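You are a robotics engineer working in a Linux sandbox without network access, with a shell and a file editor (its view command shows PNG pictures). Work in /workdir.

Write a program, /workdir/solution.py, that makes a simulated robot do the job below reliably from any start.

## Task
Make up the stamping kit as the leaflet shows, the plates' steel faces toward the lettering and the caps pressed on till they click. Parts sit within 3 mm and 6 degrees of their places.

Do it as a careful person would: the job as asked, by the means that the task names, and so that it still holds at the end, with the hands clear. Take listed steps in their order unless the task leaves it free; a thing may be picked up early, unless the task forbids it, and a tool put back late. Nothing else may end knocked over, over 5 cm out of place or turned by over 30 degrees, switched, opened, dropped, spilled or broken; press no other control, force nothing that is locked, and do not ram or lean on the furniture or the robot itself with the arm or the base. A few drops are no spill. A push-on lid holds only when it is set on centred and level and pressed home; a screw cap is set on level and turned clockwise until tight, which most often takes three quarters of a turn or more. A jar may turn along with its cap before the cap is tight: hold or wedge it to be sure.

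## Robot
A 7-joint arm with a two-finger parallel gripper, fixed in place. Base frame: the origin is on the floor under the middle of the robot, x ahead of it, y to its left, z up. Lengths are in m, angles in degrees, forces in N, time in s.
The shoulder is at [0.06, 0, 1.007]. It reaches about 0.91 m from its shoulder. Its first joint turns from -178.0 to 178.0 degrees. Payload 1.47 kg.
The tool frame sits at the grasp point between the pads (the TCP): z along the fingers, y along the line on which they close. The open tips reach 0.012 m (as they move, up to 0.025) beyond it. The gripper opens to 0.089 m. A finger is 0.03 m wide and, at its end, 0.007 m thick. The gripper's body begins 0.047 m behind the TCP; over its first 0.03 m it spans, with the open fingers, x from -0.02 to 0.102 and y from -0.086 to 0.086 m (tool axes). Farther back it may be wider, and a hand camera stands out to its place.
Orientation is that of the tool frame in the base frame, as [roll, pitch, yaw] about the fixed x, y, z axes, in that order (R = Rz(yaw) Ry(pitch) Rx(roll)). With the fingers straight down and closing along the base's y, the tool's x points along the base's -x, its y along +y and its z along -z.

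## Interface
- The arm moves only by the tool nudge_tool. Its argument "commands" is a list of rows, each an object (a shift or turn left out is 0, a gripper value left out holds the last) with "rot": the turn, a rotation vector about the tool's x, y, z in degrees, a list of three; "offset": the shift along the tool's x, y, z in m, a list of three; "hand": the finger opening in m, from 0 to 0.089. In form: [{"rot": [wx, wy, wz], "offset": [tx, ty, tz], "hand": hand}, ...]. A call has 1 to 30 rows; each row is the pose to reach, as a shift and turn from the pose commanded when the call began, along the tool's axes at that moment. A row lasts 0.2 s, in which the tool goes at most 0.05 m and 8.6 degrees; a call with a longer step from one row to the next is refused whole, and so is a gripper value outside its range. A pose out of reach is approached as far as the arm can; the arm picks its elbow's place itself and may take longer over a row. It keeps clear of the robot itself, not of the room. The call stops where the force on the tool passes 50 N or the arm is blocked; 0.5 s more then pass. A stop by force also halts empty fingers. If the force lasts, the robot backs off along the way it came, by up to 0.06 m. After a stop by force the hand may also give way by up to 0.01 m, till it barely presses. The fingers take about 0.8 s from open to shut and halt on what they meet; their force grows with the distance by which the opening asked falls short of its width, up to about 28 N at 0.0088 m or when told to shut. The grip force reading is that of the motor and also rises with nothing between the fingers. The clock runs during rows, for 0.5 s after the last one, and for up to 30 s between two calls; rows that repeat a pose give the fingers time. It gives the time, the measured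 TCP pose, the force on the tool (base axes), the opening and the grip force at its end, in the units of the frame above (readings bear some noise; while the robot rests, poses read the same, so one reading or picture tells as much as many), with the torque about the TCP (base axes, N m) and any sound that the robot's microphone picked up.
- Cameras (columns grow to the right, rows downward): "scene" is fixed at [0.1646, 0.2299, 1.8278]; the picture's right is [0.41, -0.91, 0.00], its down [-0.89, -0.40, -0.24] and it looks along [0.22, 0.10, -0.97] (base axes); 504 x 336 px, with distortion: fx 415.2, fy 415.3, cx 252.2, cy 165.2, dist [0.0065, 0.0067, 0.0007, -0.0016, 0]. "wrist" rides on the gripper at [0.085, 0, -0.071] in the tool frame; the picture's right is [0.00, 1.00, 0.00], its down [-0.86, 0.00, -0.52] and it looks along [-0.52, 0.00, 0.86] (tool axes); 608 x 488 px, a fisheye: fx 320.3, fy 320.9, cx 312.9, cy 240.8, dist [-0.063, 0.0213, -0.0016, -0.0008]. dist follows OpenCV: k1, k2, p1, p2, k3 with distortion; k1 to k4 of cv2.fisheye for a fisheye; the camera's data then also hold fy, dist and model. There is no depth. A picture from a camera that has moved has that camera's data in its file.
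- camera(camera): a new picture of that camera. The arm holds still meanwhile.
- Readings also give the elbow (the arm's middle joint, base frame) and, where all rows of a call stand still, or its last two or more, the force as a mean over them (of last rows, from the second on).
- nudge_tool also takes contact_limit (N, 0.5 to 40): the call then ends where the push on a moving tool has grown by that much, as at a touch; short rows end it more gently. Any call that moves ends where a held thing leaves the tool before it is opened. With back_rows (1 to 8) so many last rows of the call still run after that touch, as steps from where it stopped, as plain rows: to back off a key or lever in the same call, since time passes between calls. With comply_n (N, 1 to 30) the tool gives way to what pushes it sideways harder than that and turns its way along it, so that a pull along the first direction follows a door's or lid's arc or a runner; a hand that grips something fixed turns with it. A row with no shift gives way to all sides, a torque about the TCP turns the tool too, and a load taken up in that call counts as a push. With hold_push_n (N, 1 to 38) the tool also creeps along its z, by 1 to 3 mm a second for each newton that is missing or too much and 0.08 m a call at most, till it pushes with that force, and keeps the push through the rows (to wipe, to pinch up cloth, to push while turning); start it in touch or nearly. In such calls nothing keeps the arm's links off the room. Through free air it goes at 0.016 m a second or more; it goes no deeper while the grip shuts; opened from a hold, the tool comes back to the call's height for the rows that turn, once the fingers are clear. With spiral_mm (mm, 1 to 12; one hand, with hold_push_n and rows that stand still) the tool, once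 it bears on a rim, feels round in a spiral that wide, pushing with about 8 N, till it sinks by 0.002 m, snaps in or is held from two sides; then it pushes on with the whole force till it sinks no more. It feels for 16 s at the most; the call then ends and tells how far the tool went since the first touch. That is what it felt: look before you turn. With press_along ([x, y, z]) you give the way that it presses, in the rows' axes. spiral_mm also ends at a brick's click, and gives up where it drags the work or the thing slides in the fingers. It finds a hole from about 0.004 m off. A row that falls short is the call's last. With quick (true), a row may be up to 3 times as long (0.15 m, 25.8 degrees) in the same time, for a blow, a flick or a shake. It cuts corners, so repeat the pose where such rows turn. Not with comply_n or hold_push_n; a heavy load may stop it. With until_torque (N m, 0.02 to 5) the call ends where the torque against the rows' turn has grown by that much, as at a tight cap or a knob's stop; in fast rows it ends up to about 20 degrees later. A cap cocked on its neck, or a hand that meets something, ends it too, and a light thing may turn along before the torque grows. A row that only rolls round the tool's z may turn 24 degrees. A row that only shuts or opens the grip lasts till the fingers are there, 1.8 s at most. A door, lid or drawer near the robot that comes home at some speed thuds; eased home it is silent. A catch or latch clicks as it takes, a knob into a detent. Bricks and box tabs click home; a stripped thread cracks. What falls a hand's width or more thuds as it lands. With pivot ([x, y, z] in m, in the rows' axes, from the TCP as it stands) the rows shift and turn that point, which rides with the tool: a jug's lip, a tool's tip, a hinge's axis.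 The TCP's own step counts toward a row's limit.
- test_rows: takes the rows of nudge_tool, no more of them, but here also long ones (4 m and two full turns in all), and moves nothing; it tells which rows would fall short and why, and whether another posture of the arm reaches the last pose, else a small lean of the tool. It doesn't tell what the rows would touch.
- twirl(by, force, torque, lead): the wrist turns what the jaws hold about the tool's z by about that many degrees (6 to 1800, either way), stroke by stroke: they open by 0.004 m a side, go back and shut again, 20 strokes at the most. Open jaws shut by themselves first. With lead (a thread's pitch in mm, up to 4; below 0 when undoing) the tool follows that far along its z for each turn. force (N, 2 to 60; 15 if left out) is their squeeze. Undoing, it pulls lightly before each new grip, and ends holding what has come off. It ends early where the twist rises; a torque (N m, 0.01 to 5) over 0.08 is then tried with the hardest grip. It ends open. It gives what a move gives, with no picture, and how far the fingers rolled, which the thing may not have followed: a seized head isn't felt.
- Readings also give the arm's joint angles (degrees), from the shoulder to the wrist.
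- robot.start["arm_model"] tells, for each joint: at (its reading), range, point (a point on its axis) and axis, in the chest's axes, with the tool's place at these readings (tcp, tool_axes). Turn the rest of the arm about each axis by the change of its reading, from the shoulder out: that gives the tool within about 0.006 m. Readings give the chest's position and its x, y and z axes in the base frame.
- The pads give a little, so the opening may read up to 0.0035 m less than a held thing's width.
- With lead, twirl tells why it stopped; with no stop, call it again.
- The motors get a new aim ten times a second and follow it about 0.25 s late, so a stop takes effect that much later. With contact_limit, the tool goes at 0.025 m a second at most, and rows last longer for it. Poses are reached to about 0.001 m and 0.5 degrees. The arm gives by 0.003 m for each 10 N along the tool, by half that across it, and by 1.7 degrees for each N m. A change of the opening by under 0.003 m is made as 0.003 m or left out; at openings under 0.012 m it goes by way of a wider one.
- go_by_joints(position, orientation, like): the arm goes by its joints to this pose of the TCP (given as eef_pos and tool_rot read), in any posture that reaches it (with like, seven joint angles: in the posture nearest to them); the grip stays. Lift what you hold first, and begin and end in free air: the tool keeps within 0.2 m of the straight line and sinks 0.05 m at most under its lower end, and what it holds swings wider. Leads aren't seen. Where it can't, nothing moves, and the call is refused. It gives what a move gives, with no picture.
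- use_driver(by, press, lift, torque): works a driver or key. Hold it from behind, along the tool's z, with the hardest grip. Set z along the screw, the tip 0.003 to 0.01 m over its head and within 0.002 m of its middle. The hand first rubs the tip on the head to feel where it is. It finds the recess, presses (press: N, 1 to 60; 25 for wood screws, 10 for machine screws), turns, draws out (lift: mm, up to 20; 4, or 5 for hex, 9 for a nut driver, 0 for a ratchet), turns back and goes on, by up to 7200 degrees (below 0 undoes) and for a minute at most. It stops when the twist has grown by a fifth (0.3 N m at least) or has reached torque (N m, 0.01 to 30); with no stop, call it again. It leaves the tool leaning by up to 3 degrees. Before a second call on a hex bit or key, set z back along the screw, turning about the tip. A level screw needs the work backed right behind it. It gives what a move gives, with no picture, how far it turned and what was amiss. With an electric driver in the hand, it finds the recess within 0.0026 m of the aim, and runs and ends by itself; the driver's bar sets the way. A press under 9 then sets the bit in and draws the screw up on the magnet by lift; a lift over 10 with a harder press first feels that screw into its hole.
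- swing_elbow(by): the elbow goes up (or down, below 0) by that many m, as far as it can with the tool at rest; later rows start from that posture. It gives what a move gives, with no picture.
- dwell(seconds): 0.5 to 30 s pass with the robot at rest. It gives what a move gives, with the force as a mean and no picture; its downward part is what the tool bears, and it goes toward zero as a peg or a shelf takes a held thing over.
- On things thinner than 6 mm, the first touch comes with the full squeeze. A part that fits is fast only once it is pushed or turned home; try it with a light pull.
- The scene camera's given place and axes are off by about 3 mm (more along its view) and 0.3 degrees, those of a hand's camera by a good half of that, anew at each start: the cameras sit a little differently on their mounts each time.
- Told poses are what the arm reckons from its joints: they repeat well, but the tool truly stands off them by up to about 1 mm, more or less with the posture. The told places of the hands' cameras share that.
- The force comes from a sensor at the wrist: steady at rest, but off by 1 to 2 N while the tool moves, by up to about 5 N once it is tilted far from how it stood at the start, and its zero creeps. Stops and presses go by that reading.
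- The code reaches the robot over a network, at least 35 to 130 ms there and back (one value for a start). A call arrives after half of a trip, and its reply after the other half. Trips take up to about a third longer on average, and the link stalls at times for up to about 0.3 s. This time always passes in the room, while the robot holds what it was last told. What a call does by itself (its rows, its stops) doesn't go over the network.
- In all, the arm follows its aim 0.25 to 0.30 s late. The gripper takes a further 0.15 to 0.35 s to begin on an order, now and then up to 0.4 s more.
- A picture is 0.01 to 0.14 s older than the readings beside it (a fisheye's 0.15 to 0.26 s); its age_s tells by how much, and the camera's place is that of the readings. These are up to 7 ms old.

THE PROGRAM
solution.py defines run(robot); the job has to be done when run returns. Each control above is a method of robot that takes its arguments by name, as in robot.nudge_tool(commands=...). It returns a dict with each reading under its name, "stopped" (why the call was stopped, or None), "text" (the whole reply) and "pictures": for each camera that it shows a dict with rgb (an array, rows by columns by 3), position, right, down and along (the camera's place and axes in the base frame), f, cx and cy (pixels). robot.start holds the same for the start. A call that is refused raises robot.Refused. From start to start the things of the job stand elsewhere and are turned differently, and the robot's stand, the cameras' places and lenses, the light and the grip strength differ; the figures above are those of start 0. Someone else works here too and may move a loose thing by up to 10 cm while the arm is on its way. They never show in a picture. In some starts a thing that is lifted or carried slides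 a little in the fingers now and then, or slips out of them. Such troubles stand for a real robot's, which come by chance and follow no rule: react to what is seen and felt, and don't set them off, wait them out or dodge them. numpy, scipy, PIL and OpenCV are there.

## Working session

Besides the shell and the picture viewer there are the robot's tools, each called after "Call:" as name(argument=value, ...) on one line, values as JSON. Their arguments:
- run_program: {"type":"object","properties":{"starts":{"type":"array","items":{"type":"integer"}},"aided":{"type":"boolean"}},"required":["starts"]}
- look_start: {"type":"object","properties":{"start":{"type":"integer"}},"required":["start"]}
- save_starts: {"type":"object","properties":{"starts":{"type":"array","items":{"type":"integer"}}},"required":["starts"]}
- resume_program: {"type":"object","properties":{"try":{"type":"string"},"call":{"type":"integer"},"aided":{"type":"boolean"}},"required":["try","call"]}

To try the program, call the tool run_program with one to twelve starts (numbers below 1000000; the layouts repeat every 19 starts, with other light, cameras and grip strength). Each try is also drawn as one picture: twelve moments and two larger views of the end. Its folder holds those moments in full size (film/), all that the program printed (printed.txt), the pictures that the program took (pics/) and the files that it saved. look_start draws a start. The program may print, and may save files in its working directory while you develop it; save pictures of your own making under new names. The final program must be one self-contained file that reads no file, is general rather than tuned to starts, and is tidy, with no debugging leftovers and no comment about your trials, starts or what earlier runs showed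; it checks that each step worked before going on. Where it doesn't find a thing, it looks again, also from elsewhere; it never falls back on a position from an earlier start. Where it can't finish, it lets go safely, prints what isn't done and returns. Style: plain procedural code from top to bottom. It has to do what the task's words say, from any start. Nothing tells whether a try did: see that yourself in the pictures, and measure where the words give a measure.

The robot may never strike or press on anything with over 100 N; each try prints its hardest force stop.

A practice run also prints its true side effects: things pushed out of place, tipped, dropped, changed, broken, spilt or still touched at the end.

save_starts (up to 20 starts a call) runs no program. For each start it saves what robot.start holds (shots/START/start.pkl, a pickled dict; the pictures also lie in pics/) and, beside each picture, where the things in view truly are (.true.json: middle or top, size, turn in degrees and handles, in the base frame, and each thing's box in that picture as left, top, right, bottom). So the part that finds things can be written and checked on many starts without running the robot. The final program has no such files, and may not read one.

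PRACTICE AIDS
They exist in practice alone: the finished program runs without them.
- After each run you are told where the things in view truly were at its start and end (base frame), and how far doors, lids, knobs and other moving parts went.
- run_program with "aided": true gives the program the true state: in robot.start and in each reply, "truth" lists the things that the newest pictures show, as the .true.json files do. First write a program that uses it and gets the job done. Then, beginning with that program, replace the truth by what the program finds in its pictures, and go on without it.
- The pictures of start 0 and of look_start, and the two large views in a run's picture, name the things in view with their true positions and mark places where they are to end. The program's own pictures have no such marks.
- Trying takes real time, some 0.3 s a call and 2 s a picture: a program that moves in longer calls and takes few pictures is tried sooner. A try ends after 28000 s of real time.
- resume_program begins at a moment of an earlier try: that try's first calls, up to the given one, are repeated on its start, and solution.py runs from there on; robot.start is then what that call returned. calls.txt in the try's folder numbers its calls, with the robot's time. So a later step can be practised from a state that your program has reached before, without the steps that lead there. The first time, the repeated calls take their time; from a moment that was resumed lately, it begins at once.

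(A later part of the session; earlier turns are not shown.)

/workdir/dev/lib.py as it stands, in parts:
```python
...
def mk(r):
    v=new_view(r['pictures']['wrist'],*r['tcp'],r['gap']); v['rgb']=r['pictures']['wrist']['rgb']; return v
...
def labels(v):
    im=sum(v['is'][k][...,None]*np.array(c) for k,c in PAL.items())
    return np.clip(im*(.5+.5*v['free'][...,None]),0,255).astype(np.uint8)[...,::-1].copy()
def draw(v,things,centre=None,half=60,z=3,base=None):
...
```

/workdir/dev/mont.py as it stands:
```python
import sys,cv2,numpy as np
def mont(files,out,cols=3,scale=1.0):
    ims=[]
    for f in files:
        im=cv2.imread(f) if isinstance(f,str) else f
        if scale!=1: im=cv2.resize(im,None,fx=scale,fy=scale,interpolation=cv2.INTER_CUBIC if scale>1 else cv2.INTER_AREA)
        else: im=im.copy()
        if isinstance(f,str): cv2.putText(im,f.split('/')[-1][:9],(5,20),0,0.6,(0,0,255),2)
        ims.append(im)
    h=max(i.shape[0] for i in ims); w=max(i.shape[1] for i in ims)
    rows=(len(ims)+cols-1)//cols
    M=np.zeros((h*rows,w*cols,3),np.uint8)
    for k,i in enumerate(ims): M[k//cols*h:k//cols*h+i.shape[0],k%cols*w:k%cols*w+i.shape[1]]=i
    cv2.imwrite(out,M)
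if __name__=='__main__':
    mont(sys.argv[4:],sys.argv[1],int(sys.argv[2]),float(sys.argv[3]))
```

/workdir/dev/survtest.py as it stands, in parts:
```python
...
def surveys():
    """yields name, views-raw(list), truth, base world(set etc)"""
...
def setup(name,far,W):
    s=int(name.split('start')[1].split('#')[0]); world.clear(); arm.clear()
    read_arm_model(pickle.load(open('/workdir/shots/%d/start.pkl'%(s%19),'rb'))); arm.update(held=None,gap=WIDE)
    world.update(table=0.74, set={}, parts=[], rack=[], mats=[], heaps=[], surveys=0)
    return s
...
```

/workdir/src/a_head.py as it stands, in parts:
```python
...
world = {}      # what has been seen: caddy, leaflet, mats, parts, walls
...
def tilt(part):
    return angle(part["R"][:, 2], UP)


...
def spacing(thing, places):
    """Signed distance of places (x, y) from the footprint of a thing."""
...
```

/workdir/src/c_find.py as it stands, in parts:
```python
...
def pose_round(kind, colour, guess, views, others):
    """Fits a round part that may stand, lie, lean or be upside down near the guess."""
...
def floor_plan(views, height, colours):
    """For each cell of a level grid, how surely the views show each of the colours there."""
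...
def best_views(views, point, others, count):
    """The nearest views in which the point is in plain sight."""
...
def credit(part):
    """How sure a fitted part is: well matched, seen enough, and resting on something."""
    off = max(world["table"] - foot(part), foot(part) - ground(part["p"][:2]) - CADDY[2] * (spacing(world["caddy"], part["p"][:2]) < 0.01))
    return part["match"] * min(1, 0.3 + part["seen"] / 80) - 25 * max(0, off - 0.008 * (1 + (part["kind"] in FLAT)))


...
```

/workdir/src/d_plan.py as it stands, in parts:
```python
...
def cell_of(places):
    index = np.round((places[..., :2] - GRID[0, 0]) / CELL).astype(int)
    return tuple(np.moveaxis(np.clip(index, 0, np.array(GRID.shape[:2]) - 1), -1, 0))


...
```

```bash
cd /workdir && cat src/f_job.py; cat dev/hooks.py; cat dev/build.sh dev/tr.sh
```

```text
# ---------------------------------------------------------------- the job

def seat_of(k):
    """The part of a step as it is to stand."""
    kind, colour, x, y = KIT[k]
    seat = new_part(kind, colour, placed(world["caddy"], np.array([x, y, CADDY[2] / 2 - DEPTH])), world["caddy"]["R"])
    if kind in ("head", "cap"):
        seat["p"][:2] = world["set"][k % 3]["p"][:2]
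    seat["p"][2] += SEATING[kind][0] + seat["size"][2] / 2
    return seat


def is_seated(part, k, shift=0.004):
    """Whether a part's middle and top are where they belong, and a plate faces the right way."""
    seat, top = seat_of(k), part["size"] * UP / 2
    facing = part["kind"] != "plate" or angle(part["R"][:, 1], seat["R"][:, 1]) < 10
    off = max(np.linalg.norm(part["p"] - seat["p"]), 0.9 * np.linalg.norm(placed(part, top) - placed(seat, top)))
    return facing and off < shift


def forget(part):
    world["parts"] = [other for other in world["parts"] if other is not part]


def near_parts(part, reach):
    return [other for other in world["parts"] if other is not part and np.linalg.norm(other["p"] - part["p"]) < reach]


def vanished(part, views):
    """Whether the views show the bare ground through the place where the part was."""
    spots = placed(part, (corners([0.3, 0.3, 0.3]) + [0, 0, 0.2 * (part["kind"] in FLAT)]) * part["size"])
    bare = []
    for view in views:
        pixels = project(view, spots)
        visible = (sample(view["free"], pixels) > 0.99) & ~hidden(spots, view["eye"], solids(part))
        bare += list(sample(view["is"]["ground"], pixels)[visible])
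    return len(bare) > 5 and np.mean(bare) > 0.75


def pose_of(part, views):
    """The part fitted anew to the views, and let down on the table or mat if it is nearly there."""
    if part["kind"] in FLAT:
        found = pose_flat(part["kind"], part["colour"], part["p"], part["R"], views, solids(part))
    else:
        found = pose_round(part["kind"], part["colour"], part["p"], views, solids(part))
    above = min(foot(found) - world["table"] - np.array([0, MAT]), key=abs)
    return dict(found, p=found["p"] - UP * above * (abs(above) < 0.003))


def examine(part, wary):
    """Measures a part and its neighbours from close by; False if it is not there or, when wary, a neighbour is gone."""
    views = look_closely(part, 2)
    if not views or (wary and any(vanished(other, views) for other in near_parts(part, 0.16))):
        return False
    found = pose_of(part, views)
    if found["match"] < 0.6 or tilt(found) > 5:
        views = look_closely(found if found["match"] > 0.3 else part, 1, views=views)
        found = pose_of(part, views)
    if found["match"] < 0.3 or any(np.linalg.norm(other["p"] - found["p"]) < 0.015 for other in near_parts(part, 0.1)):
        return False
    part.update(found)
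    for other in near_parts(part, 0.085):
        found = pose_of(other, views)
        if found["match"] > 0.5 and found["seen"] > 40 and np.linalg.norm(found["p"] - other["p"]) < 0.015:
            other.update(found)
    return True


def locate(k, wary):
    """The part for a step, freshly measured; the table is surveyed again when things aren't where they were."""
    for _ in range(4):
        surveyed = world["stale"] and survey()
        known, seat = [part for part in world["parts"] if name_of(part) == KIT[k][:2]], seat_of(k)
        if known:
            part = min(known, key=lambda part: tilt(part) / 90 - part["match"] + part.get("tries", 0) / 4
                       - 9 * (np.linalg.norm(part["p"] - seat["p"]) < 0.025))
            if examine(part, wary and not surveyed):
                return part
        wary, world["stale"] = False, True
    return None


def back_off(way):
    move(arm["p"] - way * arm["R"][:, 2], step=0.02)


def drift(part, view):
    """How far the view shows a part to lie off its known place, on the level; None if it isn't there."""
    level = part if part["kind"] in FLAT else dict(
        part, R=np.eye(3), sections=[(points @ part["R"].T, colour) for points, colour in part["sections"]])
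    seen = fit(level, [view], [0.001 if part["kind"] in FLAT else 0.002, 0.002, 0, 0, 0, 0], (7, 4, 2, 2), solids(part))
    if vanished(part, [view]) or np.linalg.norm(seen["p"] - part["p"]) > 0.005 or (seen["match"] < 0.15 and seen["seen"] > 20):
        return None
    shift = (seen["p"] - part["p"]) * (seen["match"] > 0.35)
    return shift * min(1, np.linalg.norm(shift) / 0.003)


def pick(part, p, R, opening, width):
    """Checks the part once more from just before the grasp, takes it and lifts it."""
    if not travel(p - 0.04 * R[:, 2], R, opening):
        return False
    shift, world["stale"] = drift(part, look()), True
    if shift is None:
        return False
    p, part["p"] = p + shift, part["p"] + shift
    settle(p - 0.04 * R[:, 2], R)
    move(p, R, step=0.01, contact_limit=6)
    if np.linalg.norm(arm["p"] - p) < 0.004:
        grip(0)
        if abs(arm["gap"] - width) < min(0.005, 0.6 * width):
            arm.update(held=dict(part, p=(part["p"] - arm["p"]) @ arm["R"] * [1, 0, 1], R=R.T @ part["R"]), taken=part, width=width)
            forget(part)
            world["stale"] = False
            move(arm["p"] + 0.04 * UP, step=0.01)
            return bool(arm["held"])
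        grip(opening)
    back_off(0.04)
    return False


def let_go():
    """Opens a little and draws the hand back along its fingers; gives the part as it was left."""
    part, arm["held"] = carried(), None
    grip(arm["width"] + 0.009)
    back_off(0.045)
    return part


def put_down(p, R):
    """Lowers the held part till it touches and lets it go; a spot where it doesn't touch at that height is shunned."""
    if not travel(p + 0.03 * UP, R):
        return
    free = move(p + 0.006 * UP, R, step=0.004, contact_limit=4) and move(p - 0.008 * UP, R, step=0.002, contact_limit=3)
    if arm["held"] and not free and arm["p"][2] < p[2] + 0.012:
        part = let_go()
        world["parts"].append(dict(part, R=np.eye(3)) if tilt(part) < 20 and part["kind"] in ROUND else part)
    elif arm["held"]:
        world["shunned"].append(block(carried()["p"], np.eye(3), [0.04] * 3))
        move(p + 0.03 * UP, R, step=0.01)


def put_aside():
    """Puts the held part down on a free spot as it is held or, failing that, where it was taken."""
    for _ in range(3):
        held = arm["held"]
        if held and held["kind"] in ROUND:
            cost, end = plan_putting(carried(), arm["width"], held["R"].T, -held["p"] @ held["R"])
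            if cost < np.inf:
                put_down(*end)
    if arm["held"]:
        R = arm["taken"]["R"] @ arm["held"]["R"].T
        put_down(arm["taken"]["p"] - R @ arm["held"]["p"], R)


def tool_at(seat, R):
    """The tool pose, turned as little as may be from R, that has the held part in its seat."""
    frame = R @ arm["held"]["R"]
    R = (seat["R"] if seat["kind"] in FLAT else turn("z", bearing(frame[:, 1]) - 90)) @ arm["held"]["R"].T
    return seat["p"] - R @ arm["held"]["p"], R


def take_aim(k, least):
    """From over the seat, measures the caddy, the barrel under a head or cap, and the part in the fingers."""
    view, standing = look(), list(world["set"].values())
    caddy = fit(world["caddy"], [view], [0.002, 0.002, 0, 0, 0, 0.5], (7, 4, 2, 2), standing)
    if caddy["match"] < least or not arm["held"]:
        return False
    move_caddy(caddy)
    if KIT[k][0] in ("head", "cap"):
        barrel = world["set"][k % 3]
        found = fit(barrel, [view], [0.001, 0.001, 0, 0, 0, 0], (4, 2, 2), solids(barrel))
        if found["match"] > 0.3 and is_seated(found, k % 3, 0.0025):
            barrel["p"] = found["p"]
    check_hold(dict(view, free=view["unblanked"]))
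    return True


def check_hold(view):
    """Notes how far a round part has slid down in the fingers; a flat one is seen only edge on."""
    part = carried()
    if part["kind"] in ROUND:
        found = best_match(fit(dict(part, p=part["p"] - slide * UP), [view], [0.0003, 0.0003, 0.003, 0, 0, 0], (5, 3, 2))
                           for slide in (0, 0.004, 0.008, 0.012))
        if found["match"] > 0.3 and part["p"][2] - found["p"][2] > 0.0015:
            arm["held"]["p"] = arm["held"]["p"] + (found["p"] - part["p"]) * UP @ arm["R"]


def push(force, rows=5, **options):
    nudge([{}] * rows, hold_push_n=force, press_along=(-UP @ arm["R"]).tolist(), **options)


def lower_in(p, R, kind):
    """Lowers the held part to its seat, with a light push where it catches; False if it stays on the rim."""
    slid, gentle = (0.008, 0.5) if kind in FLAT else (0, 1)
    over, height = p + (SEATING[kind][1] + 0.004 + slid) * UP, np.inf
    if move(over + 0.012 * UP, R, step=0.01) and move(over, R, step=0.005, contact_limit=4):
        settle(over, R)
    if arm["held"]:
        move(p - 0.003 * UP, R, step=0.003 * gentle, contact_limit=5 * gentle)
    while arm["held"] and p[2] + 0.003 < arm["p"][2] < height - 0.001:
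        height = arm["p"][2]
        push(9 * gentle, 8)
    if arm["p"][2] > p[2] + 0.004 + slid:
        move(arm["p"] + 0.02 * UP, step=0.01)
        return False
    return bool(arm["held"])


def insert(k, R):
    """Takes the held part over its seat, lowers it in and lets it go; where it doesn't go in, it is tried nearby."""
    kind, surveys = KIT[k][0], world["surveys"]
    for x, y in ((0, 0), (0, 0), (1, 0), (-1, 0), (0, 1), (0, -1), (1, 1), (-1, -1), (1, -1), (-1, 1), (2, 0), (-2, 0)):
        if not arm["held"]:
            break
        p, R = tool_at(seat_of(k), R)
        if not travel(p + (SEATING[kind][1] + 0.028) * UP + 0.012 * (kind in FLAT) * R[:, 1], R):
            break
        if take_aim(k, 0.42 if world["surveys"] == surveys else 0.25):
            p, R = tool_at(seat_of(k), R)
            if lower_in(p + R @ [0.0018 * x, 0.0013 * y, 0] * [1, 1, 0], R, kind):
                let_go()
                return True
        elif arm["held"]:
            survey()
    return False


def confirm(k):
    """Looks whether the part just let go stands in its seat; if not, it counts as loose."""
    seat = seat_of(k)
    found = fit(seat, [look()], [0.002, 0.002, 0, 3, 3 * (seat["kind"] in ROUND), 0], (7, 4, 2, 2), solids())
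    if found["match"] > 0.25 and is_seated(found, k):
        world["set"][k] = dict(found, R=seat["R"]) if seat["kind"] in ROUND else found
    else:
        world["parts"].append(dict(seat, match=0.0))


def press_cap(k):
    """Presses on the middle of the cap with the shut finger tips, harder and harder, until it clicks."""
    top = world["set"][k]["p"] + UP * (world["set"][k]["size"][2] / 2 + 0.002)
    heading, lean = combinations(range(0, 360, 15), (0, 10, -10, 20, -20))
    frames = tool_frame(heading, lean)
    points = top - TIP * frames[:, :, 2] + 0.014 * np.sign(lean)[:, None] * frames[:, :, 0]
    cost = judge(points + 0.01 * UP, frames, 0, solids(world["set"][k])) + abs(lean)
    best = np.argmin(cost + np.linalg.norm(turn_between(arm["R"], frames), axis=1) / 30)
    p, R = points[best], frames[best]
    if not travel(p + 0.015 * UP, R, 0):
        return
    settle(p + 0.015 * UP, R)
    move(p - 0.006 * UP, R, step=0.005, contact_limit=4)
    for force in (8, 14, 20, 26, 32, 38):
        if not arm["clicked"] and abs(arm["p"][2] - p[2]) < 0.02:
            push(force)
    move(p + 0.02 * UP, R, step=0.01)


def do_step(k):
    """Gets one part into its seat, standing it up on a free spot first if it can't be taken there as it is."""
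    arm["clicked"] = False
    for attempt in range(9):
        part = locate(k, attempt % 2 == 0)
        if part is None:
            return False
        part["tries"] = part.get("tries", 0) + 1
        if is_seated(part, k, 0.004 + 0.002 * (part["tries"] > 3)):
            forget(part)
            world["set"][k] = part
        else:
            cost, grasp, R = plan_seating(part, seat_of(k)) if tilt(part) < 7 + 3 * (part["kind"] in FLAT) else (np.inf, None, None)
            other_cost, other_grasp, end = plan_staging(part) if cost > 22 and part["kind"] in ROUND else (np.inf, None, None)
            if cost < other_cost + 5:
                if pick(part, *grasp) and insert(k, R):
                    confirm(k)
            elif other_cost < np.inf and pick(part, *other_grasp):
                put_down(*end)
        if arm["held"]:
            put_aside()
        if arm["held"]:
            return False
        if k in world["set"] and KIT[k][0] == "cap":
            press_cap(k)
            if not arm["clicked"]:
                world["parts"].append(dict(world["set"].pop(k), match=0.0))
        if k in world["set"]:
            return True
    return False


def inspect():
    """Looks the kit over; a polish, plate or scraper that is no longer seen in its seat counts as loose again."""
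    views = look_closely(world["caddy"], 3, 0.26)
    if views:
        move_caddy(fit(world["caddy"], views, [0.002, 0.002, 0, 0, 0, 0.5], (7, 4, 2, 2), world["set"].values()))
        for k, part in list(world["set"].items()):
            found = fit(part, views, [0.002, 0.002, 0.002, 3, 3, 1 * (part["kind"] in FLAT)], (5, 3, 2, 2), solids(part))
            if part["kind"] in ("polish", *FLAT) and (vanished(part, views) or not is_seated(found, k)):
                world["parts"].append(world["set"].pop(k))


def make_up_kit():
    """Does the leaflet's steps in order, and once more those that the last look finds undone."""
    for last in (False, True):
        for k in range(len(KIT)):
            if k not in world["set"] and not do_step(k):
                return
        if not last:
            inspect()


def run(robot):
    arm.clear()
    world.clear()
    arm.update(robot=robot, held=None, clicked=False)
    world.update(mount=np.zeros(6), set={}, parts=[], rack=[], mats=[], heaps=[], shunned=[], surveys=0)
    note(robot.start)
    read_arm_model(robot.start)
    if first_look() and (survey() or survey()):
        try:
            make_up_kit()
        except robot.Refused as refusal:
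            print("A move was refused:", refusal)
        if arm["held"]:
            move(arm["p"] * [1, 1, 0] + world["table"] * UP, step=0.004, contact_limit=4)
            let_go()
        travel(*overlook(bearing(world["caddy"]["p"] - arm["shoulder"]), 0.36, 10))
    undone = [f"{colour} {kind}" for k, (kind, colour, _, _) in enumerate(KIT) if k not in world["set"]]
    print("Not done: " + ", ".join(undone) if undone else "The kit is made up.")


# ================= dev hooks (not part of the final program)
import pickle, time, traceback, sys
np.set_printoptions(suppress=True,linewidth=200,precision=1)
DEV=dict(log=[],truth=[],out=open('trace.txt','w'),t=0,ctx=[],brief=[],calls=0,pics=0,last=None)
NAMES={'silicone head':('head','rose'),'stamper cap':('cap','white'),'plain scraper':('scraper','orange'),'yellow backed plate':('plate','gold')}
def kc(t):
    n=t['name']; return NAMES.get(n) or (n.split()[-1],n.split()[0])
def say(*a): print('%6.1f'%DEV['t'],' '*len(DEV['ctx']),*a,file=DEV['out'],flush=True)
def true_of(part):
    c=[t for t in DEV['truth'] if kc(t)==(part['kind'],part['colour'])]
    t=min(c,key=lambda t:np.linalg.norm(part['p']-t['centre'])) if c else None
    return None if t and part['kind'] in ('head','cap') and np.linalg.norm(part['p']-t['centre'])>.03 else t
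def desc(part,frame=None):
    if part is None: return 'None'
    s='%s %s [%.3f %.3f %.3f] tilt %.0f m %.2f n %d'%(part['colour'],part['kind'],*part['p'],tilt(part),part.get('match',0),part.get('seen',0)); t=true_of(part)
    if t:
        e=(part['p']-t['centre'])*1e3
        s+=' | err %s true tilt %d'%(e if frame is None else e@frame,t['tilt'])
        if part['kind'] in FLAT: s+=' dyaw %.0f'%((bearing(part['R'][:,0])-t['yaw']+180)%360-180)
    return s
def keep(r):
    new=r.get('truth') or []
    if 'pictures' in r and r['pictures']: DEV['recent']=(DEV.get('recent',[])+[new])[-4:]
    names={u['name'] for u in new}; multi=('silicone head','stamper cap')
    out=list(new)+[t for t in DEV['truth'] if t['name'] not in names and t['name'] not in multi]
    for T in DEV.get('recent',[])[::-1]:
        out+=[t for t in T if t['name'] in multi and all(u['name']!=t['name'] or np.linalg.norm(np.subtract(u['centre'],t['centre']))>.02 for u in out)]
    DEV['truth']=out
class Spy:
    def __init__(s,r): s.r=r; s.start=r.start; s.Refused=r.Refused
    def __getattr__(s,n):
        def f(**k):
            DEV['calls']+=1
            try: r=getattr(s.r,n)(**k)
            except s.r.Refused as e: say('REFUSED',n,e); DEV['brief'].append('refused'); raise
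            keep(r); DEV['t']=r.get('time_s',DEV['t']); DEV['last']=r
            if n=='camera':
                DEV['pics']+=1
                DEV['log'].append(('/'.join(DEV['ctx']),dict(pictures=r['pictures'],tcp=(arm['p'],arm['R']),gap=arm['gap'],truth=list(DEV['truth']),held=arm['held'] and {k:v for k,v in arm['held'].items()},t=DEV['t'])))
            elif r['stopped'] or r.get('heard') or 'spiral_mm' in k or k.get('hold_push_n') in (4.5,9):
                extra=[l for l in r['text'].split('\n') if l.strip() and not l.startswith(('time_s','eef_pos','tool_rot','ft_','finger_','joint','elbow','chest','truth'))]
                st=(r['stopped'] or '')
                say('call',DEV['calls'],{a:b for a,b in k.items() if a not in('commands','press_along')},'z %.4f'%r['eef_pos'][2],'F',r['ft_force'],r.get('heard') or '',' '.join(extra)[:300] if 'as much as was asked' not in st else 'touch')
                if 'spiral_mm' in k: DEV['brief'].append('spiral')
                elif k.get('hold_push_n') in (4.5,9): DEV['brief'].append('push')
                if st and 'as much as was asked' not in st and 'spiral_mm' not in k: DEV['brief'].append('STOP(%s)'%st[:25])
                if r.get('heard') and r['heard']!='snap': DEV['brief'].append('HEARD(%s)'%r['heard'])
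            return r
        return f
def wrap(name,after=None,before=None,quiet=False):
    g=globals(); f=g[name]
    def w(*a,**k):
        if before: before(*a,**k)
        DEV['ctx'].append(name); t0=time.process_time()
        try: out=f(*a,**k)
        finally: DEV['ctx'].pop()
        if after: after(out,*a,**k)
        return out
    g[name]=w
def true_caddy():
    c=[t for t in DEV['truth'] if 'caddy' in t['name']]
    return c[0] if c else None
def caddy_err(frame=np.eye(3)):
    c=true_caddy(); w=world['caddy']
    return 'm %.2f'%w['match']+(' err %s dyaw %.1f'%((w['p']-c['centre'])*1e3@frame,(bearing(w['R'][:,0])-c['yaw']+180)%360-180) if c else '')
def a_survey(ok):
    say('SURVEY',ok,'mount',world['mount']*1e3,'caddy',caddy_err(),'leaflet %.2f'%world['leaflet']['match'],'mats',len(world['mats']),'heaps',len(world['heaps']),'parts',len(world['parts']),'set',len(world['set']))
    DEV['brief'].append('S%d'%(len(world['parts'])+len(world['set'])+bool(arm['held'])))
    for p in world['parts']:
        t=true_of(p)
        if (t and (np.linalg.norm(p['p']-t['centre'])>.004 or abs(tilt(p)-t['tilt'])>15)) or p['match']<.45: say('   ',desc(p))
    DEV['log'].append(('world',pickle.loads(pickle.dumps(world))))
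wrap('survey',a_survey); wrap('first_look',lambda ok:say('first look',ok,'mount',world['mount']*1e3))
wrap('examine',lambda ok,part,w:(say('examine',ok,desc(part)),ok or DEV['brief'].append('noexam')))
wrap('vanished',lambda v,part,views:v and say('vanished',desc(part)))
def lean_of(R): return 'head %.0f tilt %.0f'%(bearing(R[:,0]),angle(R[:,2],-UP))
wrap('plan_seating',lambda o,*a:say('plan_seating %.1f'%o[0],o[1] and (lean_of(o[1][1]),o[1][2],lean_of(o[2]))))
wrap('plan_staging',lambda o,*a:(say('plan_staging %.1f'%o[0],o[1] and (lean_of(o[1][1]),o[1][2],np.round(o[2][0],3).tolist(),lean_of(o[2][1]))),DEV['brief'].append('stage' if o[0]<np.inf else 'NOPLAN')))
wrap('pick',lambda ok,part,*a:(say('pick',ok,'gap',arm['gap'],desc(carried(),arm['R']) if arm['held'] else desc(part)),ok or DEV['brief'].append('nopick')))
wrap('travel',lambda ok,p,R,*a:ok or (say('travel failed',np.round(p,3).tolist(),lean_of(R),np.round(arm['p'],3).tolist()),DEV['brief'].append('notravel')))
wrap('swing_to',lambda ok,*a:len(DEV['ctx'])>1 and (say('swing_to',ok),DEV['brief'].append('swing')))
def a_aim(ok,k,least):
    s=''
    if arm['held']:
        s=desc(carried(),arm['R']); c=true_caddy()
        t=true_of(carried())
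        if t and np.linalg.norm(carried()['p']-t['centre'])>.003: DEV['brief'].append('SLID%s'%((t['centre']-carried()['p'])@arm['R']*1e3).round())
        if KIT[k][0] in('head','cap'): s+=' || '+desc(world['set'][k%3],arm['R']).split('|')[-1]
    say('aim',ok,'caddy',caddy_err(arm['R']),'held',s)
wrap('take_aim',a_aim)
wrap('insert',lambda ok,*a:(say('insert',ok),ok or DEV['brief'].append('noinsert')))
wrap('put_down',lambda o,*a:say('put_down held',bool(arm['held']),desc(world['parts'][-1]) if world['parts'] else ''))
wrap('put_aside',lambda o:DEV['brief'].append('aside'))
wrap('confirm',lambda o,k:(say('confirm',desc(world['set'].get(k))),k in world['set'] or DEV['brief'].append('noconfirm')))
wrap('press_cap',lambda o,k:(say('press',arm['clicked']),arm['clicked'] or DEV['brief'].append('NOCLICK')))
wrap('look_closely'); wrap('inspect',lambda o:(say('inspect',len(world['set'])),len(world['set'])==17 or DEV['brief'].append('REDO')))
wrap('drift',lambda o,*a:say('drift',o if o is None else o*1e3))
wrap('do_step',lambda ok,k:ok or DEV['brief'].append('FAILED'),lambda k:(say('=== step',k,KIT[k][:2],'call',DEV['calls']),DEV['brief'].append('|%d'%k)))
def verdict():
    c=true_caddy()
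    if not c: return
    F=turn('z',c['yaw']); bad=[]; worst=0
    for k,(kind,colour,x,y) in enumerate(KIT):
        s=new_part(kind,colour,np.array(c['centre'])+F@[x,y,CADDY[2]/2-DEPTH],F); s['p'][2]+=SEATING[kind][0]+s['size'][2]/2
        t=true_of(s)
        if ONLY and k not in ONLY: continue
        if not t: (kind in('head','cap') or bad.append('%d?'%k)); continue
        e=(t['centre']-s['p'])@F*1e3; dy=(t['yaw']-c['yaw']+180)%360-180 if kind in FLAT else 0
        say('final',k,kind,e,t['tilt'],dy); worst=max(worst,np.linalg.norm(e))
        if np.linalg.norm(e)>2.8 or t['tilt']>5 or abs(dy)>5: bad.append('%d:%s/%d/%d'%(k,e,t['tilt'],dy))
    print('VERDICT','ok' if not bad else bad[:4],'worst %.1f'%worst)
ONLY=None
if ONLY:
    real_step=do_step
    def do_step(k): return real_step(k) if k in ONLY else True
real_run=run
def run(robot):
    keep(robot.start); t0=time.process_time(); t1=time.time()
    try: real_run(Spy(robot))
    except Exception:
        traceback.print_exc(file=DEV['out']); print(traceback.format_exc()[-600:])
    b=' '.join(DEV['brief']); import re; b=re.sub(r'(\|\d+ )+(?=\|)','',b)
    say(b); print(b.replace('push push','pp').replace('push','p').replace('stopped in row ','')); verdict(); print('cpu %.0f real %.0f sim %.0f calls %d pics %d'%(time.process_time()-t0,time.time()-t1,DEV['t'],DEV['calls'],DEV['pics']))
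    pickle.dump(DEV['log'],open('log.pkl','wb')); DEV['out'].close()
#!/bin/bash
cd /workdir
if [ "$1" = final ]; then cat src/*.py > solution.py; else cat src/*.py dev/hooks.py > solution.py; fi
python3 -m py_compile solution.py && wc -l solution.py
#!/bin/bash
# tr.sh run_glob awk_range
cut -c1-${W:-175} /workdir/runs/$1/trace.txt | sed -E 's/ +/ /g; s/0\.0419+6?/0.042/; s/mean force: \[[^]]*\]//; s/the tool went since the first touch/went/; s/true tilt/tt/g' | awk "$2"
```

```bash
cd /workdir && cat dev/lib.py dev/survtest.py dev/plantest.py; dev/tr.sh 015_start83 '/=== step 3/,0' | head -90; ls runs | tail -20
```

```text
import sys,glob,pickle,time; sys.path.insert(0,'/workdir/dev')
from mont import mont
exec(compile(''.join(open(f).read() for f in sorted(glob.glob('/workdir/src/*.py'))),'prog','exec'))
np.set_printoptions(suppress=True,linewidth=200,precision=2)
def logs(pat='00[78]_*',only=None):
    for d in sorted(glob.glob('/workdir/runs/'+pat),key=lambda d:int(d.split('start')[1])):
        s=int(d.split('start')[1])
        if only and s not in only: continue
        L=pickle.load(open(d+'/log.pkl','rb')); world.clear()
        r=L[0][1]; world['mount'],m=calibrate(mk(r)); yield s,L[:-2],L[-2][1]
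def mk(r):
    v=new_view(r['pictures']['wrist'],*r['tcp'],r['gap']); v['rgb']=r['pictures']['wrist']['rgb']; return v
PAL={'table':(200,160,100),'mat':(170,150,220),'caddy':(110,60,30),'black':(0,0,0),'grey':(120,120,120),'white':(255,255,255),'rose':(255,170,170),'pink':(255,0,160),'teal':(0,200,200),'purple':(120,0,200),'red':(255,0,0),'green':(0,200,0),'gold':(255,255,0),'blue':(0,0,255),'orange':(255,120,0)}
def labels(v):
    im=sum(v['is'][k][...,None]*np.array(c) for k,c in PAL.items())
    return np.clip(im*(.5+.5*v['free'][...,None]),0,255).astype(np.uint8)[...,::-1].copy()
def draw(v,things,centre=None,half=60,z=3,base=None):
    im=v['rgb'][...,::-1] if base is None else base
    c=project(v,centre).round() if centre is not None else None
    if c is None: o=np.zeros(2); im=cv2.resize(im,None,fx=z,fy=z,interpolation=cv2.INTER_CUBIC)
    else:
        o=c-half; im=cv2.warpAffine(im,np.float32([[z,0,(-o[0]+.5)*z-.5],[0,z,(-o[1]+.5)*z-.5]]),(2*half*z,2*half*z),flags=cv2.INTER_CUBIC)
    for t in things:
        if 'sections' not in t and 'edges' not in t: t=dict(t,sections=[(corners(t['size']),'x')])
        for P,_,_ in outline(v,t):
            for u in (project(v,P)-o+.5)*z-.5: cv2.circle(im,(int(round(u[0])),int(round(u[1]))),1,(0,255,0),-1)
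    return im
NAMES={'silicone head':('head','rose'),'stamper cap':('cap','white'),'plain scraper':('scraper','orange'),'yellow backed plate':('plate','gold')}
def kc(t):
    n=t['name']; return NAMES.get(n) or (n.split()[-1],n.split()[0])
def truepart(t): return new_part(*kc(t),t['centre'],turn('z',t['yaw']))
def runlogs(pat,only=None):
    """new-style logs: yields start, entries"""
    for d in sorted(glob.glob('/workdir/runs/'+pat),key=lambda d:int(d.split('start')[1])):
        s=int(d.split('start')[1])
        if only and s not in only: continue
        L=pickle.load(open(d+'/log.pkl','rb')); world.clear(); arm.clear()
        st=pickle.load(open('/workdir/shots/%d/start.pkl'%(s%19),'rb')); read_arm_model(st); arm.update(held=None,gap=WIDE)
        world.update(table=0.74, set={}, parts=[], rack=[], mats=[], heaps=[], surveys=0)
        yield s,L
def tcaddy(r): return [t for t in r['truth'] if 'caddy' in t['name']][0]
def true_near(T,part):
    c=[t for t in T if kc(t)==(part['kind'],part['colour'])]
    return min(c,key=lambda t:np.linalg.norm(part['p']-t['centre'])) if c else None
exec(open('/workdir/dev/lib.py').read())
def surveys():
    """yields name, views-raw(list), truth, base world(set etc)"""
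    for d in sorted(glob.glob('/workdir/runs/00[78]_*')):
        L=pickle.load(open(d+'/log.pkl','rb'))
        yield d.split('/')[-1],[r for tag,r in L if tag=='survey'][:8],[],L[-2][1],None
    for d in sorted(glob.glob('/workdir/runs/0[1-9][1-9]_*')+glob.glob('/workdir/runs/0[2-9]0_*')):
        try: L=pickle.load(open(d+'/log.pkl','rb'))
        except Exception: continue
        far,near,n=[],[],0
        for c,r in L:
            if c=='world':
                yield d.split('/')[-1]+'#%d'%n,far,near,(near or far)[-1]['truth'],r
                far,near,n=[],[],n+1
            elif c.endswith('survey'): far.append(r)
            elif c.endswith('survey/look_closely'): near.append(r)
def setup(name,far,W):
    s=int(name.split('start')[1].split('#')[0]); world.clear(); arm.clear()
    read_arm_model(pickle.load(open('/workdir/shots/%d/start.pkl'%(s%19),'rb'))); arm.update(held=None,gap=WIDE)
    world.update(table=0.74, set={}, parts=[], rack=[], mats=[], heaps=[], surveys=0)
    return s
if __name__=='__main__':
    n=0
    for name,far,near,T,W in surveys():
        print(name,len(far),len(near),len(T),W and len(W['set']),[t['name'] for t in T if kc(t)[0] not in SEATING] if n<2 else ''); n+=1
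exec(open('/workdir/dev/survtest.py').read().split("if __name__")[0])
sel=sys.argv[1]
for n,(name,far,near,T,W) in enumerate(surveys()):
    if not __import__('re').search(sel,name) or not name.endswith('#0'): continue
    setup(name,far,W); world['mount']=np.zeros(6); world['shunned']=[]
    V=[mk(r) for r in far]; calibrate(V[:1],(12,8,5,3,2,2)); [remount(v) for v in V]
    ok=read_fixtures(V,.75); N=[mk(r) for r in near]; calibrate(V+N,(4,3,2,2),world['caddy']); world['table']=world['caddy']['p'][2]-.015
    blank_leaflet(N); find_mats(V); read_parts(V+N)
    for p in world['parts']:
        above=min(foot(p)-world['table']-np.array([0,MAT]),key=abs); p['p'][2]-=above*(abs(above)<.005)
    print('==',name,'spots',len(free_spots(world['parts'][-1])[0]))
    for k,st in enumerate(KIT):
        c=[p for p in world['parts'] if name_of(p)==st[:2]]
        part=min(c,key=tilt); o='%d %s'%(k,st[0]); show=False
        for it in range(4):
            t0=time.time()
            cost,g,R=plan_seating(part,seat_of(k)) if tilt(part)<7 else (np.inf,None,None)
            o+=' | tilt %.0f seat %.0f'%(tilt(part),cost)
            if cost<22 or st[0] in FLAT: show|=cost>22; break
            c2,g2,e=plan_staging(part); show=True; o+=' stage %.0f %.0fs'%(c2,time.time()-t0)
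            if not g2 or cost<c2+5: break
            o+=' %.0f>%.0f w%.0f'%(angle(g2[1][:,2],-UP),angle(e[1][:,2],-UP),g2[3]*1e3)
            M=e[1]@g2[1].T; part['p']=e[0]+M@(part['p']-g2[0]); part['R']=M@part['R']
            if tilt(part)<20: part['R']=np.eye(3)
            part['p'][2]+=ground(part['p'][:2])-foot(part)
        if show: print(o,flush=True)
        forget(part); world['set'][k]=seat_of(k)
 353.2 === step 3 ('head', 'rose') call 155
 368.1 examine True rose head [0.427 -0.494 0.761] tilt 0 m 0.83 n 100 | err [0. 0.2 0.3] tt 0
 368.1 plan_seating 10.5 ('head -67 tilt 0', 0.042, 'head -91 tilt 0')
 378.4 drift [-0.1 0.2 0. ]
 388.7 pick True gap 0.0256 rose head [0.428 -0.493 0.801] tilt 0 m 0.83 n 100 | err [-0. 0.3 -0.5] tt 1
 394.1 aim True caddy m 0.80 err [-0.3 -0.7 -0.3] dyaw 0.2 held rose head [0.534 -0.163 0.836] tilt 0 m 0.83 n 100 | err [ 0.3 0.5 -0.7] tt 1 || err [-0.6 -0. -0.
 402.8 call 181 {'contact_limit': 5} z 0.8204 F [-0.3, -0.1, 0.3] touch
 405.6 insert True
 406.9 confirm rose head [0.537 -0.163 0.797] tilt 0 m 0.47 n 33 | err [0.3 0.9 0.3] tt 0
 406.9 === step 4 ('head', 'rose') call 185
 421.7 examine True rose head [0.424 -0.434 0.761] tilt 0 m 0.66 n 100 | err [0.4 0.1 0.3] tt 0
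 421.7 plan_seating 10.5 ('head -47 tilt 0', 0.042, 'head -91 tilt 0')
 431.0 drift [-0.2 0.1 0. ]
 441.2 pick True gap 0.0256 rose head [0.424 -0.433 0.802] tilt 0 m 0.66 n 100 | err [ 0.3 0. -0.6] tt 0
 446.8 aim True caddy m 0.71 err [-0.8 -0.6 -0.3] dyaw 0.2 held rose head [0.537 -0.216 0.834] tilt 0 m 0.66 n 100 | err [-0.2 0.6 -0.2] tt 0 || err [-0.5 -0.8 -0.
 455.5 call 211 {'contact_limit': 5} z 0.8197 F [0.1, 0.0, 0.3] touch
 458.4 insert True
 459.7 confirm rose head [0.536 -0.213 0.797] tilt 0 m 0.53 n 33 | err [0.2 0.7 0.3] tt 0
 459.7 === step 5 ('head', 'rose') call 215
 524.8 SURVEY True mount [ 0.6 1.7 -1.5 -1.3 0.6 1.5] caddy m 0.79 err [1. 0.4 0.3] dyaw 0.1 leaflet 0.83 mats 2 heaps 0 parts 12 set 5
 524.8 blue plate [0.518 0.139 0.790] tilt 7 m 0.62 n 312 | err [4.5 1.1 5.3] tt 0 dyaw 0
 524.8 gold plate [0.583 0.135 0.788] tilt 2 m 0.44 n 312 | err [ 1.3 -0.2 3.4] tt 0 dyaw 0
 524.8 red plate [0.552 0.138 0.788] tilt 6 m 0.52 n 312 | err [3.9 1.6 3.1] tt 0 dyaw 0
 524.8 orange scraper [0.481 0.139 0.778] tilt 1 m 0.70 n 210 | err [1.1 0.5 4.6] tt 0 dyaw 0
 524.8 rose head [1.089 0.210 0.758] tilt 103 m 0.26 n 42
 524.8 white cap [0.485 -0.345 0.762] tilt 1 m 0.40 n 135 | err [ 0.4 -0.5 0.2] tt 0
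 524.8 examine False rose head [1.089 0.210 0.758] tilt 103 m 0.26 n 42
 678.1 SURVEY True mount [ 0.6 1.7 -1.5 -1.3 0.6 1.5] caddy m 0.81 err [0.9 0.5 0.3] dyaw 0.1 leaflet 0.84 mats 2 heaps 0 parts 12 set 5
 678.1 gold plate [0.583 0.134 0.787] tilt 1 m 0.37 n 981 | err [ 1.3 -0.5 2. ] tt 0 dyaw 0
 678.1 red plate [0.554 0.138 0.787] tilt 7 m 0.48 n 273 | err [5.7 1.9 2. ] tt 0 dyaw 0
 678.1 rose head [0.793 0.141 0.754] tilt 52 m 0.27 n 100
 678.1 white cap [0.062 0.229 0.756] tilt 89 m 0.27 n 54
 702.3 examine True rose head [0.807 0.150 0.764] tilt 131 m 0.31 n 180
 702.3 plan_staging 52.3 ('head 90 tilt 38', 0.042, [0.515, 0.329, 0.775], 'head -30 tilt 8')
 714.1 drift None
 714.1 pick False gap 0.042 rose head [0.807 0.150 0.764] tilt 131 m 0.31 n 180
 865.7 SURVEY True mount [ 0.6 1.7 -1.5 -1.3 0.6 1.5] caddy m 0.79 err [1. 0.4 0.3] dyaw 0.1 leaflet 0.82 mats 2 heaps 0 parts 11 set 5
 865.7 gold plate [0.584 0.134 0.787] tilt 2 m 0.38 n 214 | err [ 1.6 -0.8 1.8] tt 0 dyaw 0
 865.7 red plate [0.555 0.140 0.786] tilt 9 m 0.51 n 270 | err [7. 4.3 1.4] tt 0 dyaw 0
 865.7 rose head [0.757 0.126 0.750] tilt 35 m 0.25 n 154
 865.7 white cap [0.441 0.089 0.763] tilt 24 m 0.24 n 140
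 865.7 white polish [0.578 -0.517 0.743] tilt 94 m 0.26 n 234 | err [ 142.2 -604.2 -33.6] tt 0
 889.9 examine False rose head [0.757 0.126 0.750] tilt 35 m 0.25 n 154
 958.8 SURVEY True mount [ 0.6 1.7 -1.5 -1.3 0.6 1.5] caddy m 0.77 err [1. 0.5 0.3] dyaw 0.1 leaflet 0.80 mats 2 heaps 0 parts 12 set 5
 958.8 blue plate [0.519 0.139 0.788] tilt 7 m 0.60 n 312 | err [4.7 1.2 3.5] tt 0 dyaw 0
 958.8 red plate [0.554 0.137 0.792] tilt 12 m 0.49 n 312 | err [6.2 1.4 7.4] tt 0 dyaw 0
 958.8 orange scraper [0.481 0.140 0.777] tilt 1 m 0.67 n 204 | err [1.1 0.7 4.3] tt 0 dyaw 0
 958.8 white cap [1.075 0.353 0.770] tilt 38 m 0.44 n 40
 989.8 examine False rose head [0.757 0.126 0.750] tilt 35 m 0.59 n 13
1138.5 SURVEY True mount [ 0.6 1.7 -1.5 -1.3 0.6 1.5] caddy m 0.80 err [1. 0.5 0.3] dyaw 0.1 leaflet 0.82 mats 2 heaps 0 parts 12 set 5
1138.5 gold plate [0.583 0.134 0.787] tilt 2 m 0.41 n 215 | err [ 1.5 -1.2 2.2] tt 0 dyaw 0
1138.5 rose head [0.779 0.130 0.750] tilt 52 m 0.31 n 118
1138.5 white cap [0.065 0.228 0.757] tilt 89 m 0.32 n 52
1138.5 white cap [0.365 -0.497 0.751] tilt 80 m 0.29 n 144
1165.1 examine True rose head [0.792 0.127 0.744] tilt 53 m 0.32 n 176
1165.1 plan_staging inf None
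1174.4 examine True rose head [0.791 0.128 0.745] tilt 76 m 0.37 n 115
1174.4 plan_staging inf None
1182.3 examine True rose head [0.792 0.133 0.751] tilt 84 m 0.37 n 112
1182.3 plan_staging inf None
1194.5 examine True rose head [0.791 0.126 0.743] tilt 79 m 0.35 n 178
1194.5 plan_staging inf None
1201.6 examine True rose head [0.792 0.132 0.750] tilt 51 m 0.34 n 120
1201.6 plan_staging inf None
1213.6 examine True rose head [0.792 0.125 0.741] tilt 86 m 0.35 n 179
1213.6 plan_staging inf None
1220.8 examine True rose head [0.791 0.129 0.746] tilt 91 m 0.34 n 119
1220.8 plan_staging inf None
1232.3 examine True rose head [0.792 0.124 0.740] tilt 86 m 0.35 n 180
1232.3 plan_staging inf None
1239.2 S16 |0 push |5 S17 noexam S17 stage nopick S16 noexam S17 noexam S17 NOPLAN NOPLAN NOPLAN NOPLAN NOPLAN NOPLAN NOPLAN NOPLAN FAILED
1239.2 final 0 barrel [-0.9 1.4 0. ] 0 0
1239.2 final 1 barrel [-0. 1.3 0. ] 0 0
1239.2 final 2 barrel [-1. 1.2 0. ] 0 0
1239.2 final 3 head [-0.9 1.4 0. ] 0 0
1239.2 final 4 head [-1. 1.3 0. ] 0 0
1239.2 final 9 polish [-230.3 -20. -6. ] 0 0
1239.2 final 10 polish [-470.7 -61.4 -29. ] 90 0
1239.2 final 11 polish [-218.4 -76.3 -30. ] 90 0
1239.2 final 12 polish [-431.7 -59.3 -6. ] 0 0
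1239.2 final 13 plate [-203.3 -44.9 -6. ] 0 -2.0
1239.2 final 14 plate [-201.5 55.2 -6. ] 0 -2.0
1239.2 final 15 plate [-201.9 53.5 -6. ] 0 -2.0
1239.2 final 16 scraper [-188.7 27.7 -6. ] 0 -2.0
013_start78
013_start79
013_start80
013_start81
013_start86
013_start89
014_start79
014_start86
015_start76
015_start77
015_start82
015_start83
015_start84
015_start85
015_start87
015_start88
015_start90
015_start91
015_start93
015_start94
```

```bash
cd /workdir && cat > dev/t83.py <<'E'
exec(open('/workdir/dev/survtest.py').read().split("if __name__")[0])
for name,far,near,T,W in surveys():
    if name!='015_start83#1': continue
    setup(name,far,W); world.update(W)
    V=[mk(r) for r in far+near]
    print(len(far),len(near))
    for t in T:
        if 'head' in t['name'] or 'cap' in t['name'] or 'polish' in t['name']: print(t['name'],t['centre'],t['tilt'])
    c=np.array([0.361,-0.488,0.753])
    vs=best_views(V,c,[],4)
    cv2.imwrite('/tmp/a.png',np.vstack([np.hstack([draw(v,[],c,50,3) for v in vs]),np.hstack([draw(v,[],c,50,3,labels(v)) for v in vs])]))
    plan = floor_plan(V, world["table"] + 0.022, ['rose'])['rose']
    score = cv2.GaussianBlur(plan, (0, 0), 1.5) - cv2.GaussianBlur(plan, (0, 0), 8)
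    cv2.imwrite('/tmp/b.png',cv2.resize(np.uint8(np.clip(np.hstack([plan,score*3]),0,1)*255),None,fx=1.4,fy=1.4))
    print(score[cell_of(c)], [spacing(m,c[:2]) for m in world['mats']], world['walls'][cell_of(c)])
    p=pose_round('head','rose',c,vs[:3],[]); print(p['p'],tilt(p),p['match'],p['seen'],credit(p))
E
python3 dev/t83.py
```

```text
8 3
silicone head [0.361, -0.488, 0.753] 90
silicone head [0.536, -0.214, 0.797] 0
silicone head [0.537, -0.164, 0.797] 0
white mini polish [0.436, 0.087, 0.777] 0
gold mini polish [0.398, 0.287, 0.754] 90
red mini polish [0.378, -0.006, 0.753] 90
green mini polish [0.398, 0.166, 0.777] 0
stamper cap [0.485, -0.345, 0.762] 0
0.021158248 [np.float64(0.5380656722286199), np.float64(0.8288082721652777)] 0.75200003
[ 0.36 -0.49  0.76] 87.51930713816435 0.39089644798178746 178 0.39089644798178746
```

View /tmp/a.png

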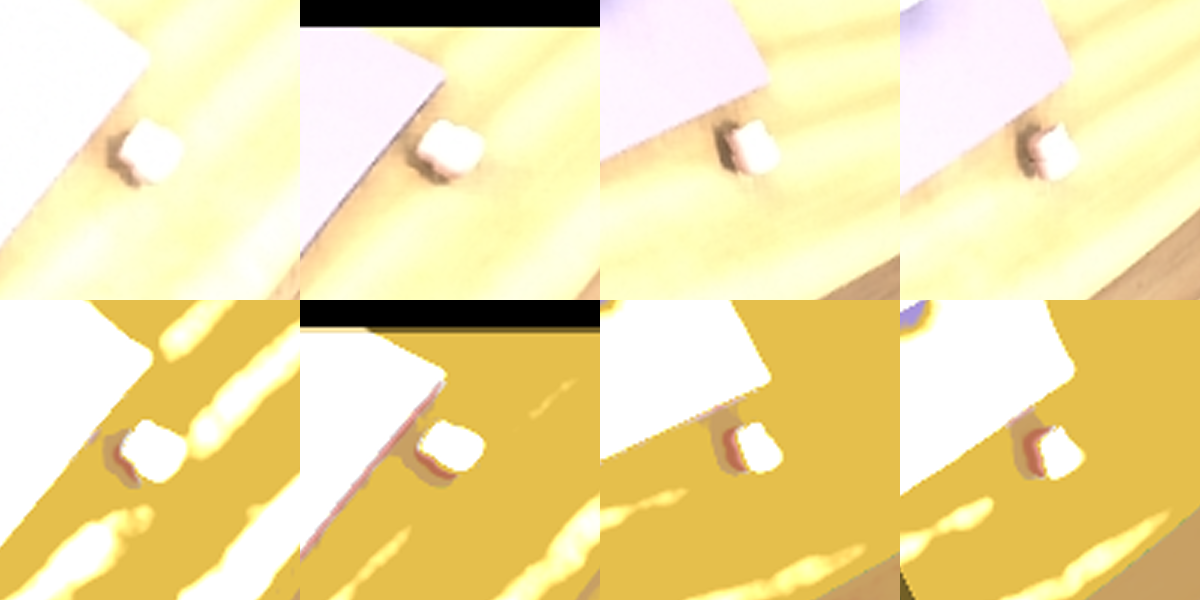

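View /tmp/b.png

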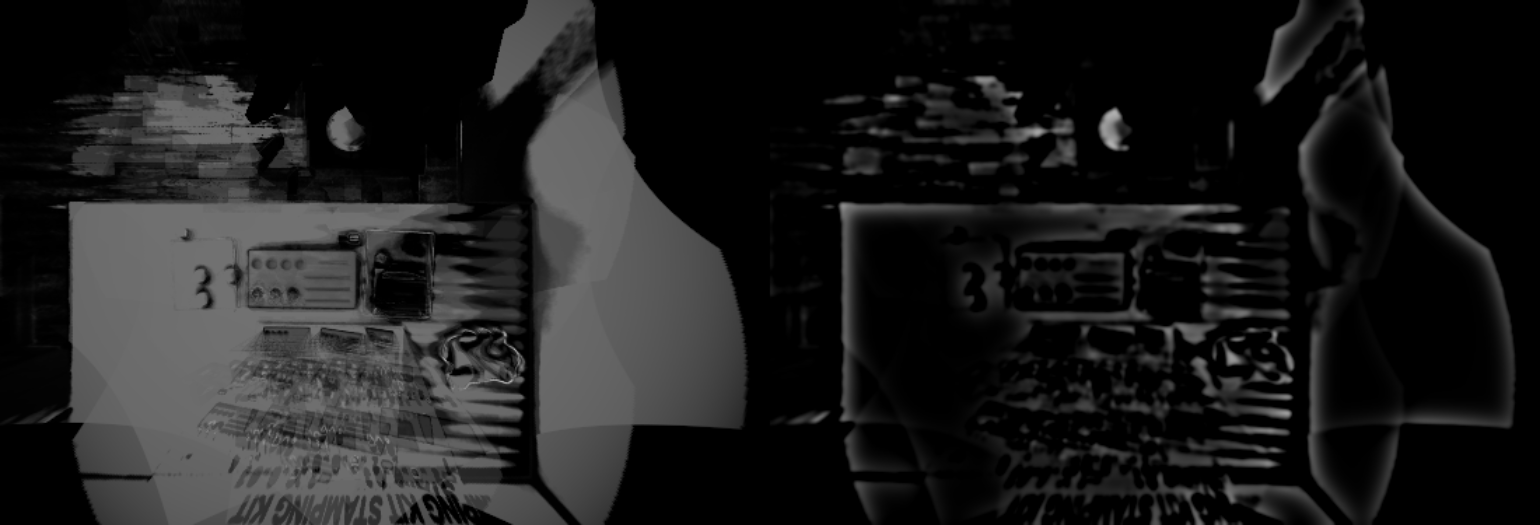

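```bash
cd /workdir && cat > dev/t83.py <<'E'
exec(open('/workdir/dev/survtest.py').read().split("if __name__")[0])
for name,far,near,T,W in surveys():
    if not name.endswith('#0'): continue
    s=[(r['pictures']['wrist']['rgb'].max(2)>245).mean() for r in far]
    print(name,np.round(s,2),W['gain'])
    if name=='015_start83#0':
        ims=[r['pictures']['wrist']['rgb'][...,::-1] for r in far[:8]+near[:1]]
        cv2.imwrite('/tmp/a.png',cv2.resize(np.vstack([np.hstack(ims[k:k+3]) for k in (0,3,6)]),None,fx=.8,fy=.8))
E
python3 dev/t83.py; ls runs/015_start83 runs/015_start85 runs/015_start83/film | head -50; ls shots | wc -l
```

```text
011_start14#0 [0. 0. 0. 0. 0. 0. 0. 0.] [1.05 1.01 0.93]
011_start16#0 [0.01 0.01 0.   0.   0.   0.   0.   0.  ] [1.07 1.07 1.02]
012_start0#0 [0.01 0.01 0.01 0.   0.   0.   0.01 0.01] [0.85 0.82 0.8 ]
012_start1#0 [0. 0. 0. 0. 0. 0. 0. 0.] [1.29 1.32 1.28]
012_start10#0 [0. 0. 0. 0. 0. 0. 0. 0.] [1.12 1.1  1.03]
012_start13#0 [0.04 0.13 0.13 0.09 0.   0.   0.01 0.05] [0.99 0.96 0.89]
012_start18#0 [0. 0. 0. 0. 0. 0. 0. 0.] [1.07 1.08 1.03]
012_start5#0 [0.   0.07 0.   0.   0.   0.   0.   0.01] [0.92 0.91 0.85]
013_start78#0 [0.   0.01 0.   0.   0.   0.   0.01 0.  ] [0.93 0.9  0.84]
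013_start79#0 [0.01 0.   0.   0.   0.   0.   0.   0.  ] [1.22 1.21 1.16]
013_start80#0 [0. 0. 0. 0. 0. 0. 0. 0.] [1.04 1.02 0.93]
013_start81#0 [0.09 0.04 0.03 0.02 0.   0.   0.   0.01] [0.79 0.8  0.76]
013_start86#0 [0. 0. 0. 0. 0. 0. 0. 0.] [1.13 1.13 1.06]
013_start89#0 [0.   0.   0.   0.   0.   0.   0.   0.03] [1.12 1.15 1.12]
014_start79#0 [0.01 0.   0.   0.   0.   0.   0.   0.  ] [1.22 1.21 1.16]
014_start86#0 [0. 0. 0. 0. 0. 0. 0. 0.] [1.13 1.13 1.06]
015_start77#0 [0. 0. 0. 0. 0. 0. 0. 0.] [1.25 1.25 1.2 ]
015_start82#0 [0.01 0.   0.   0.   0.   0.   0.   0.  ] [1.16 1.22 1.25]
015_start83#0 [0.56 0.59 0.5  0.48 0.45 0.37 0.49 0.53] [0.7  0.69 0.67]
015_start91#0 [0.   0.01 0.03 0.   0.   0.   0.01 0.  ] [0.9  0.92 0.9 ]
015_start93#0 [0. 0. 0. 0. 0. 0. 0. 0.] [1.1  1.11 1.06]
runs/015_start83:
calls.txt
film
film.png
log.pkl
pics
printed.txt
solution.py
trace.txt

runs/015_start83/film:
00_0s.png
01_38s.png
02_100s.png
03_165s.png
04_224s.png
05_309s.png
06_387s.png
07_540s.png
08_664s.png
09_926s.png
10_1081s.png
11_1239s.png

runs/015_start85:
calls.txt
film
film.png
pics
printed.txt
solution.py
trace.txt
19
```

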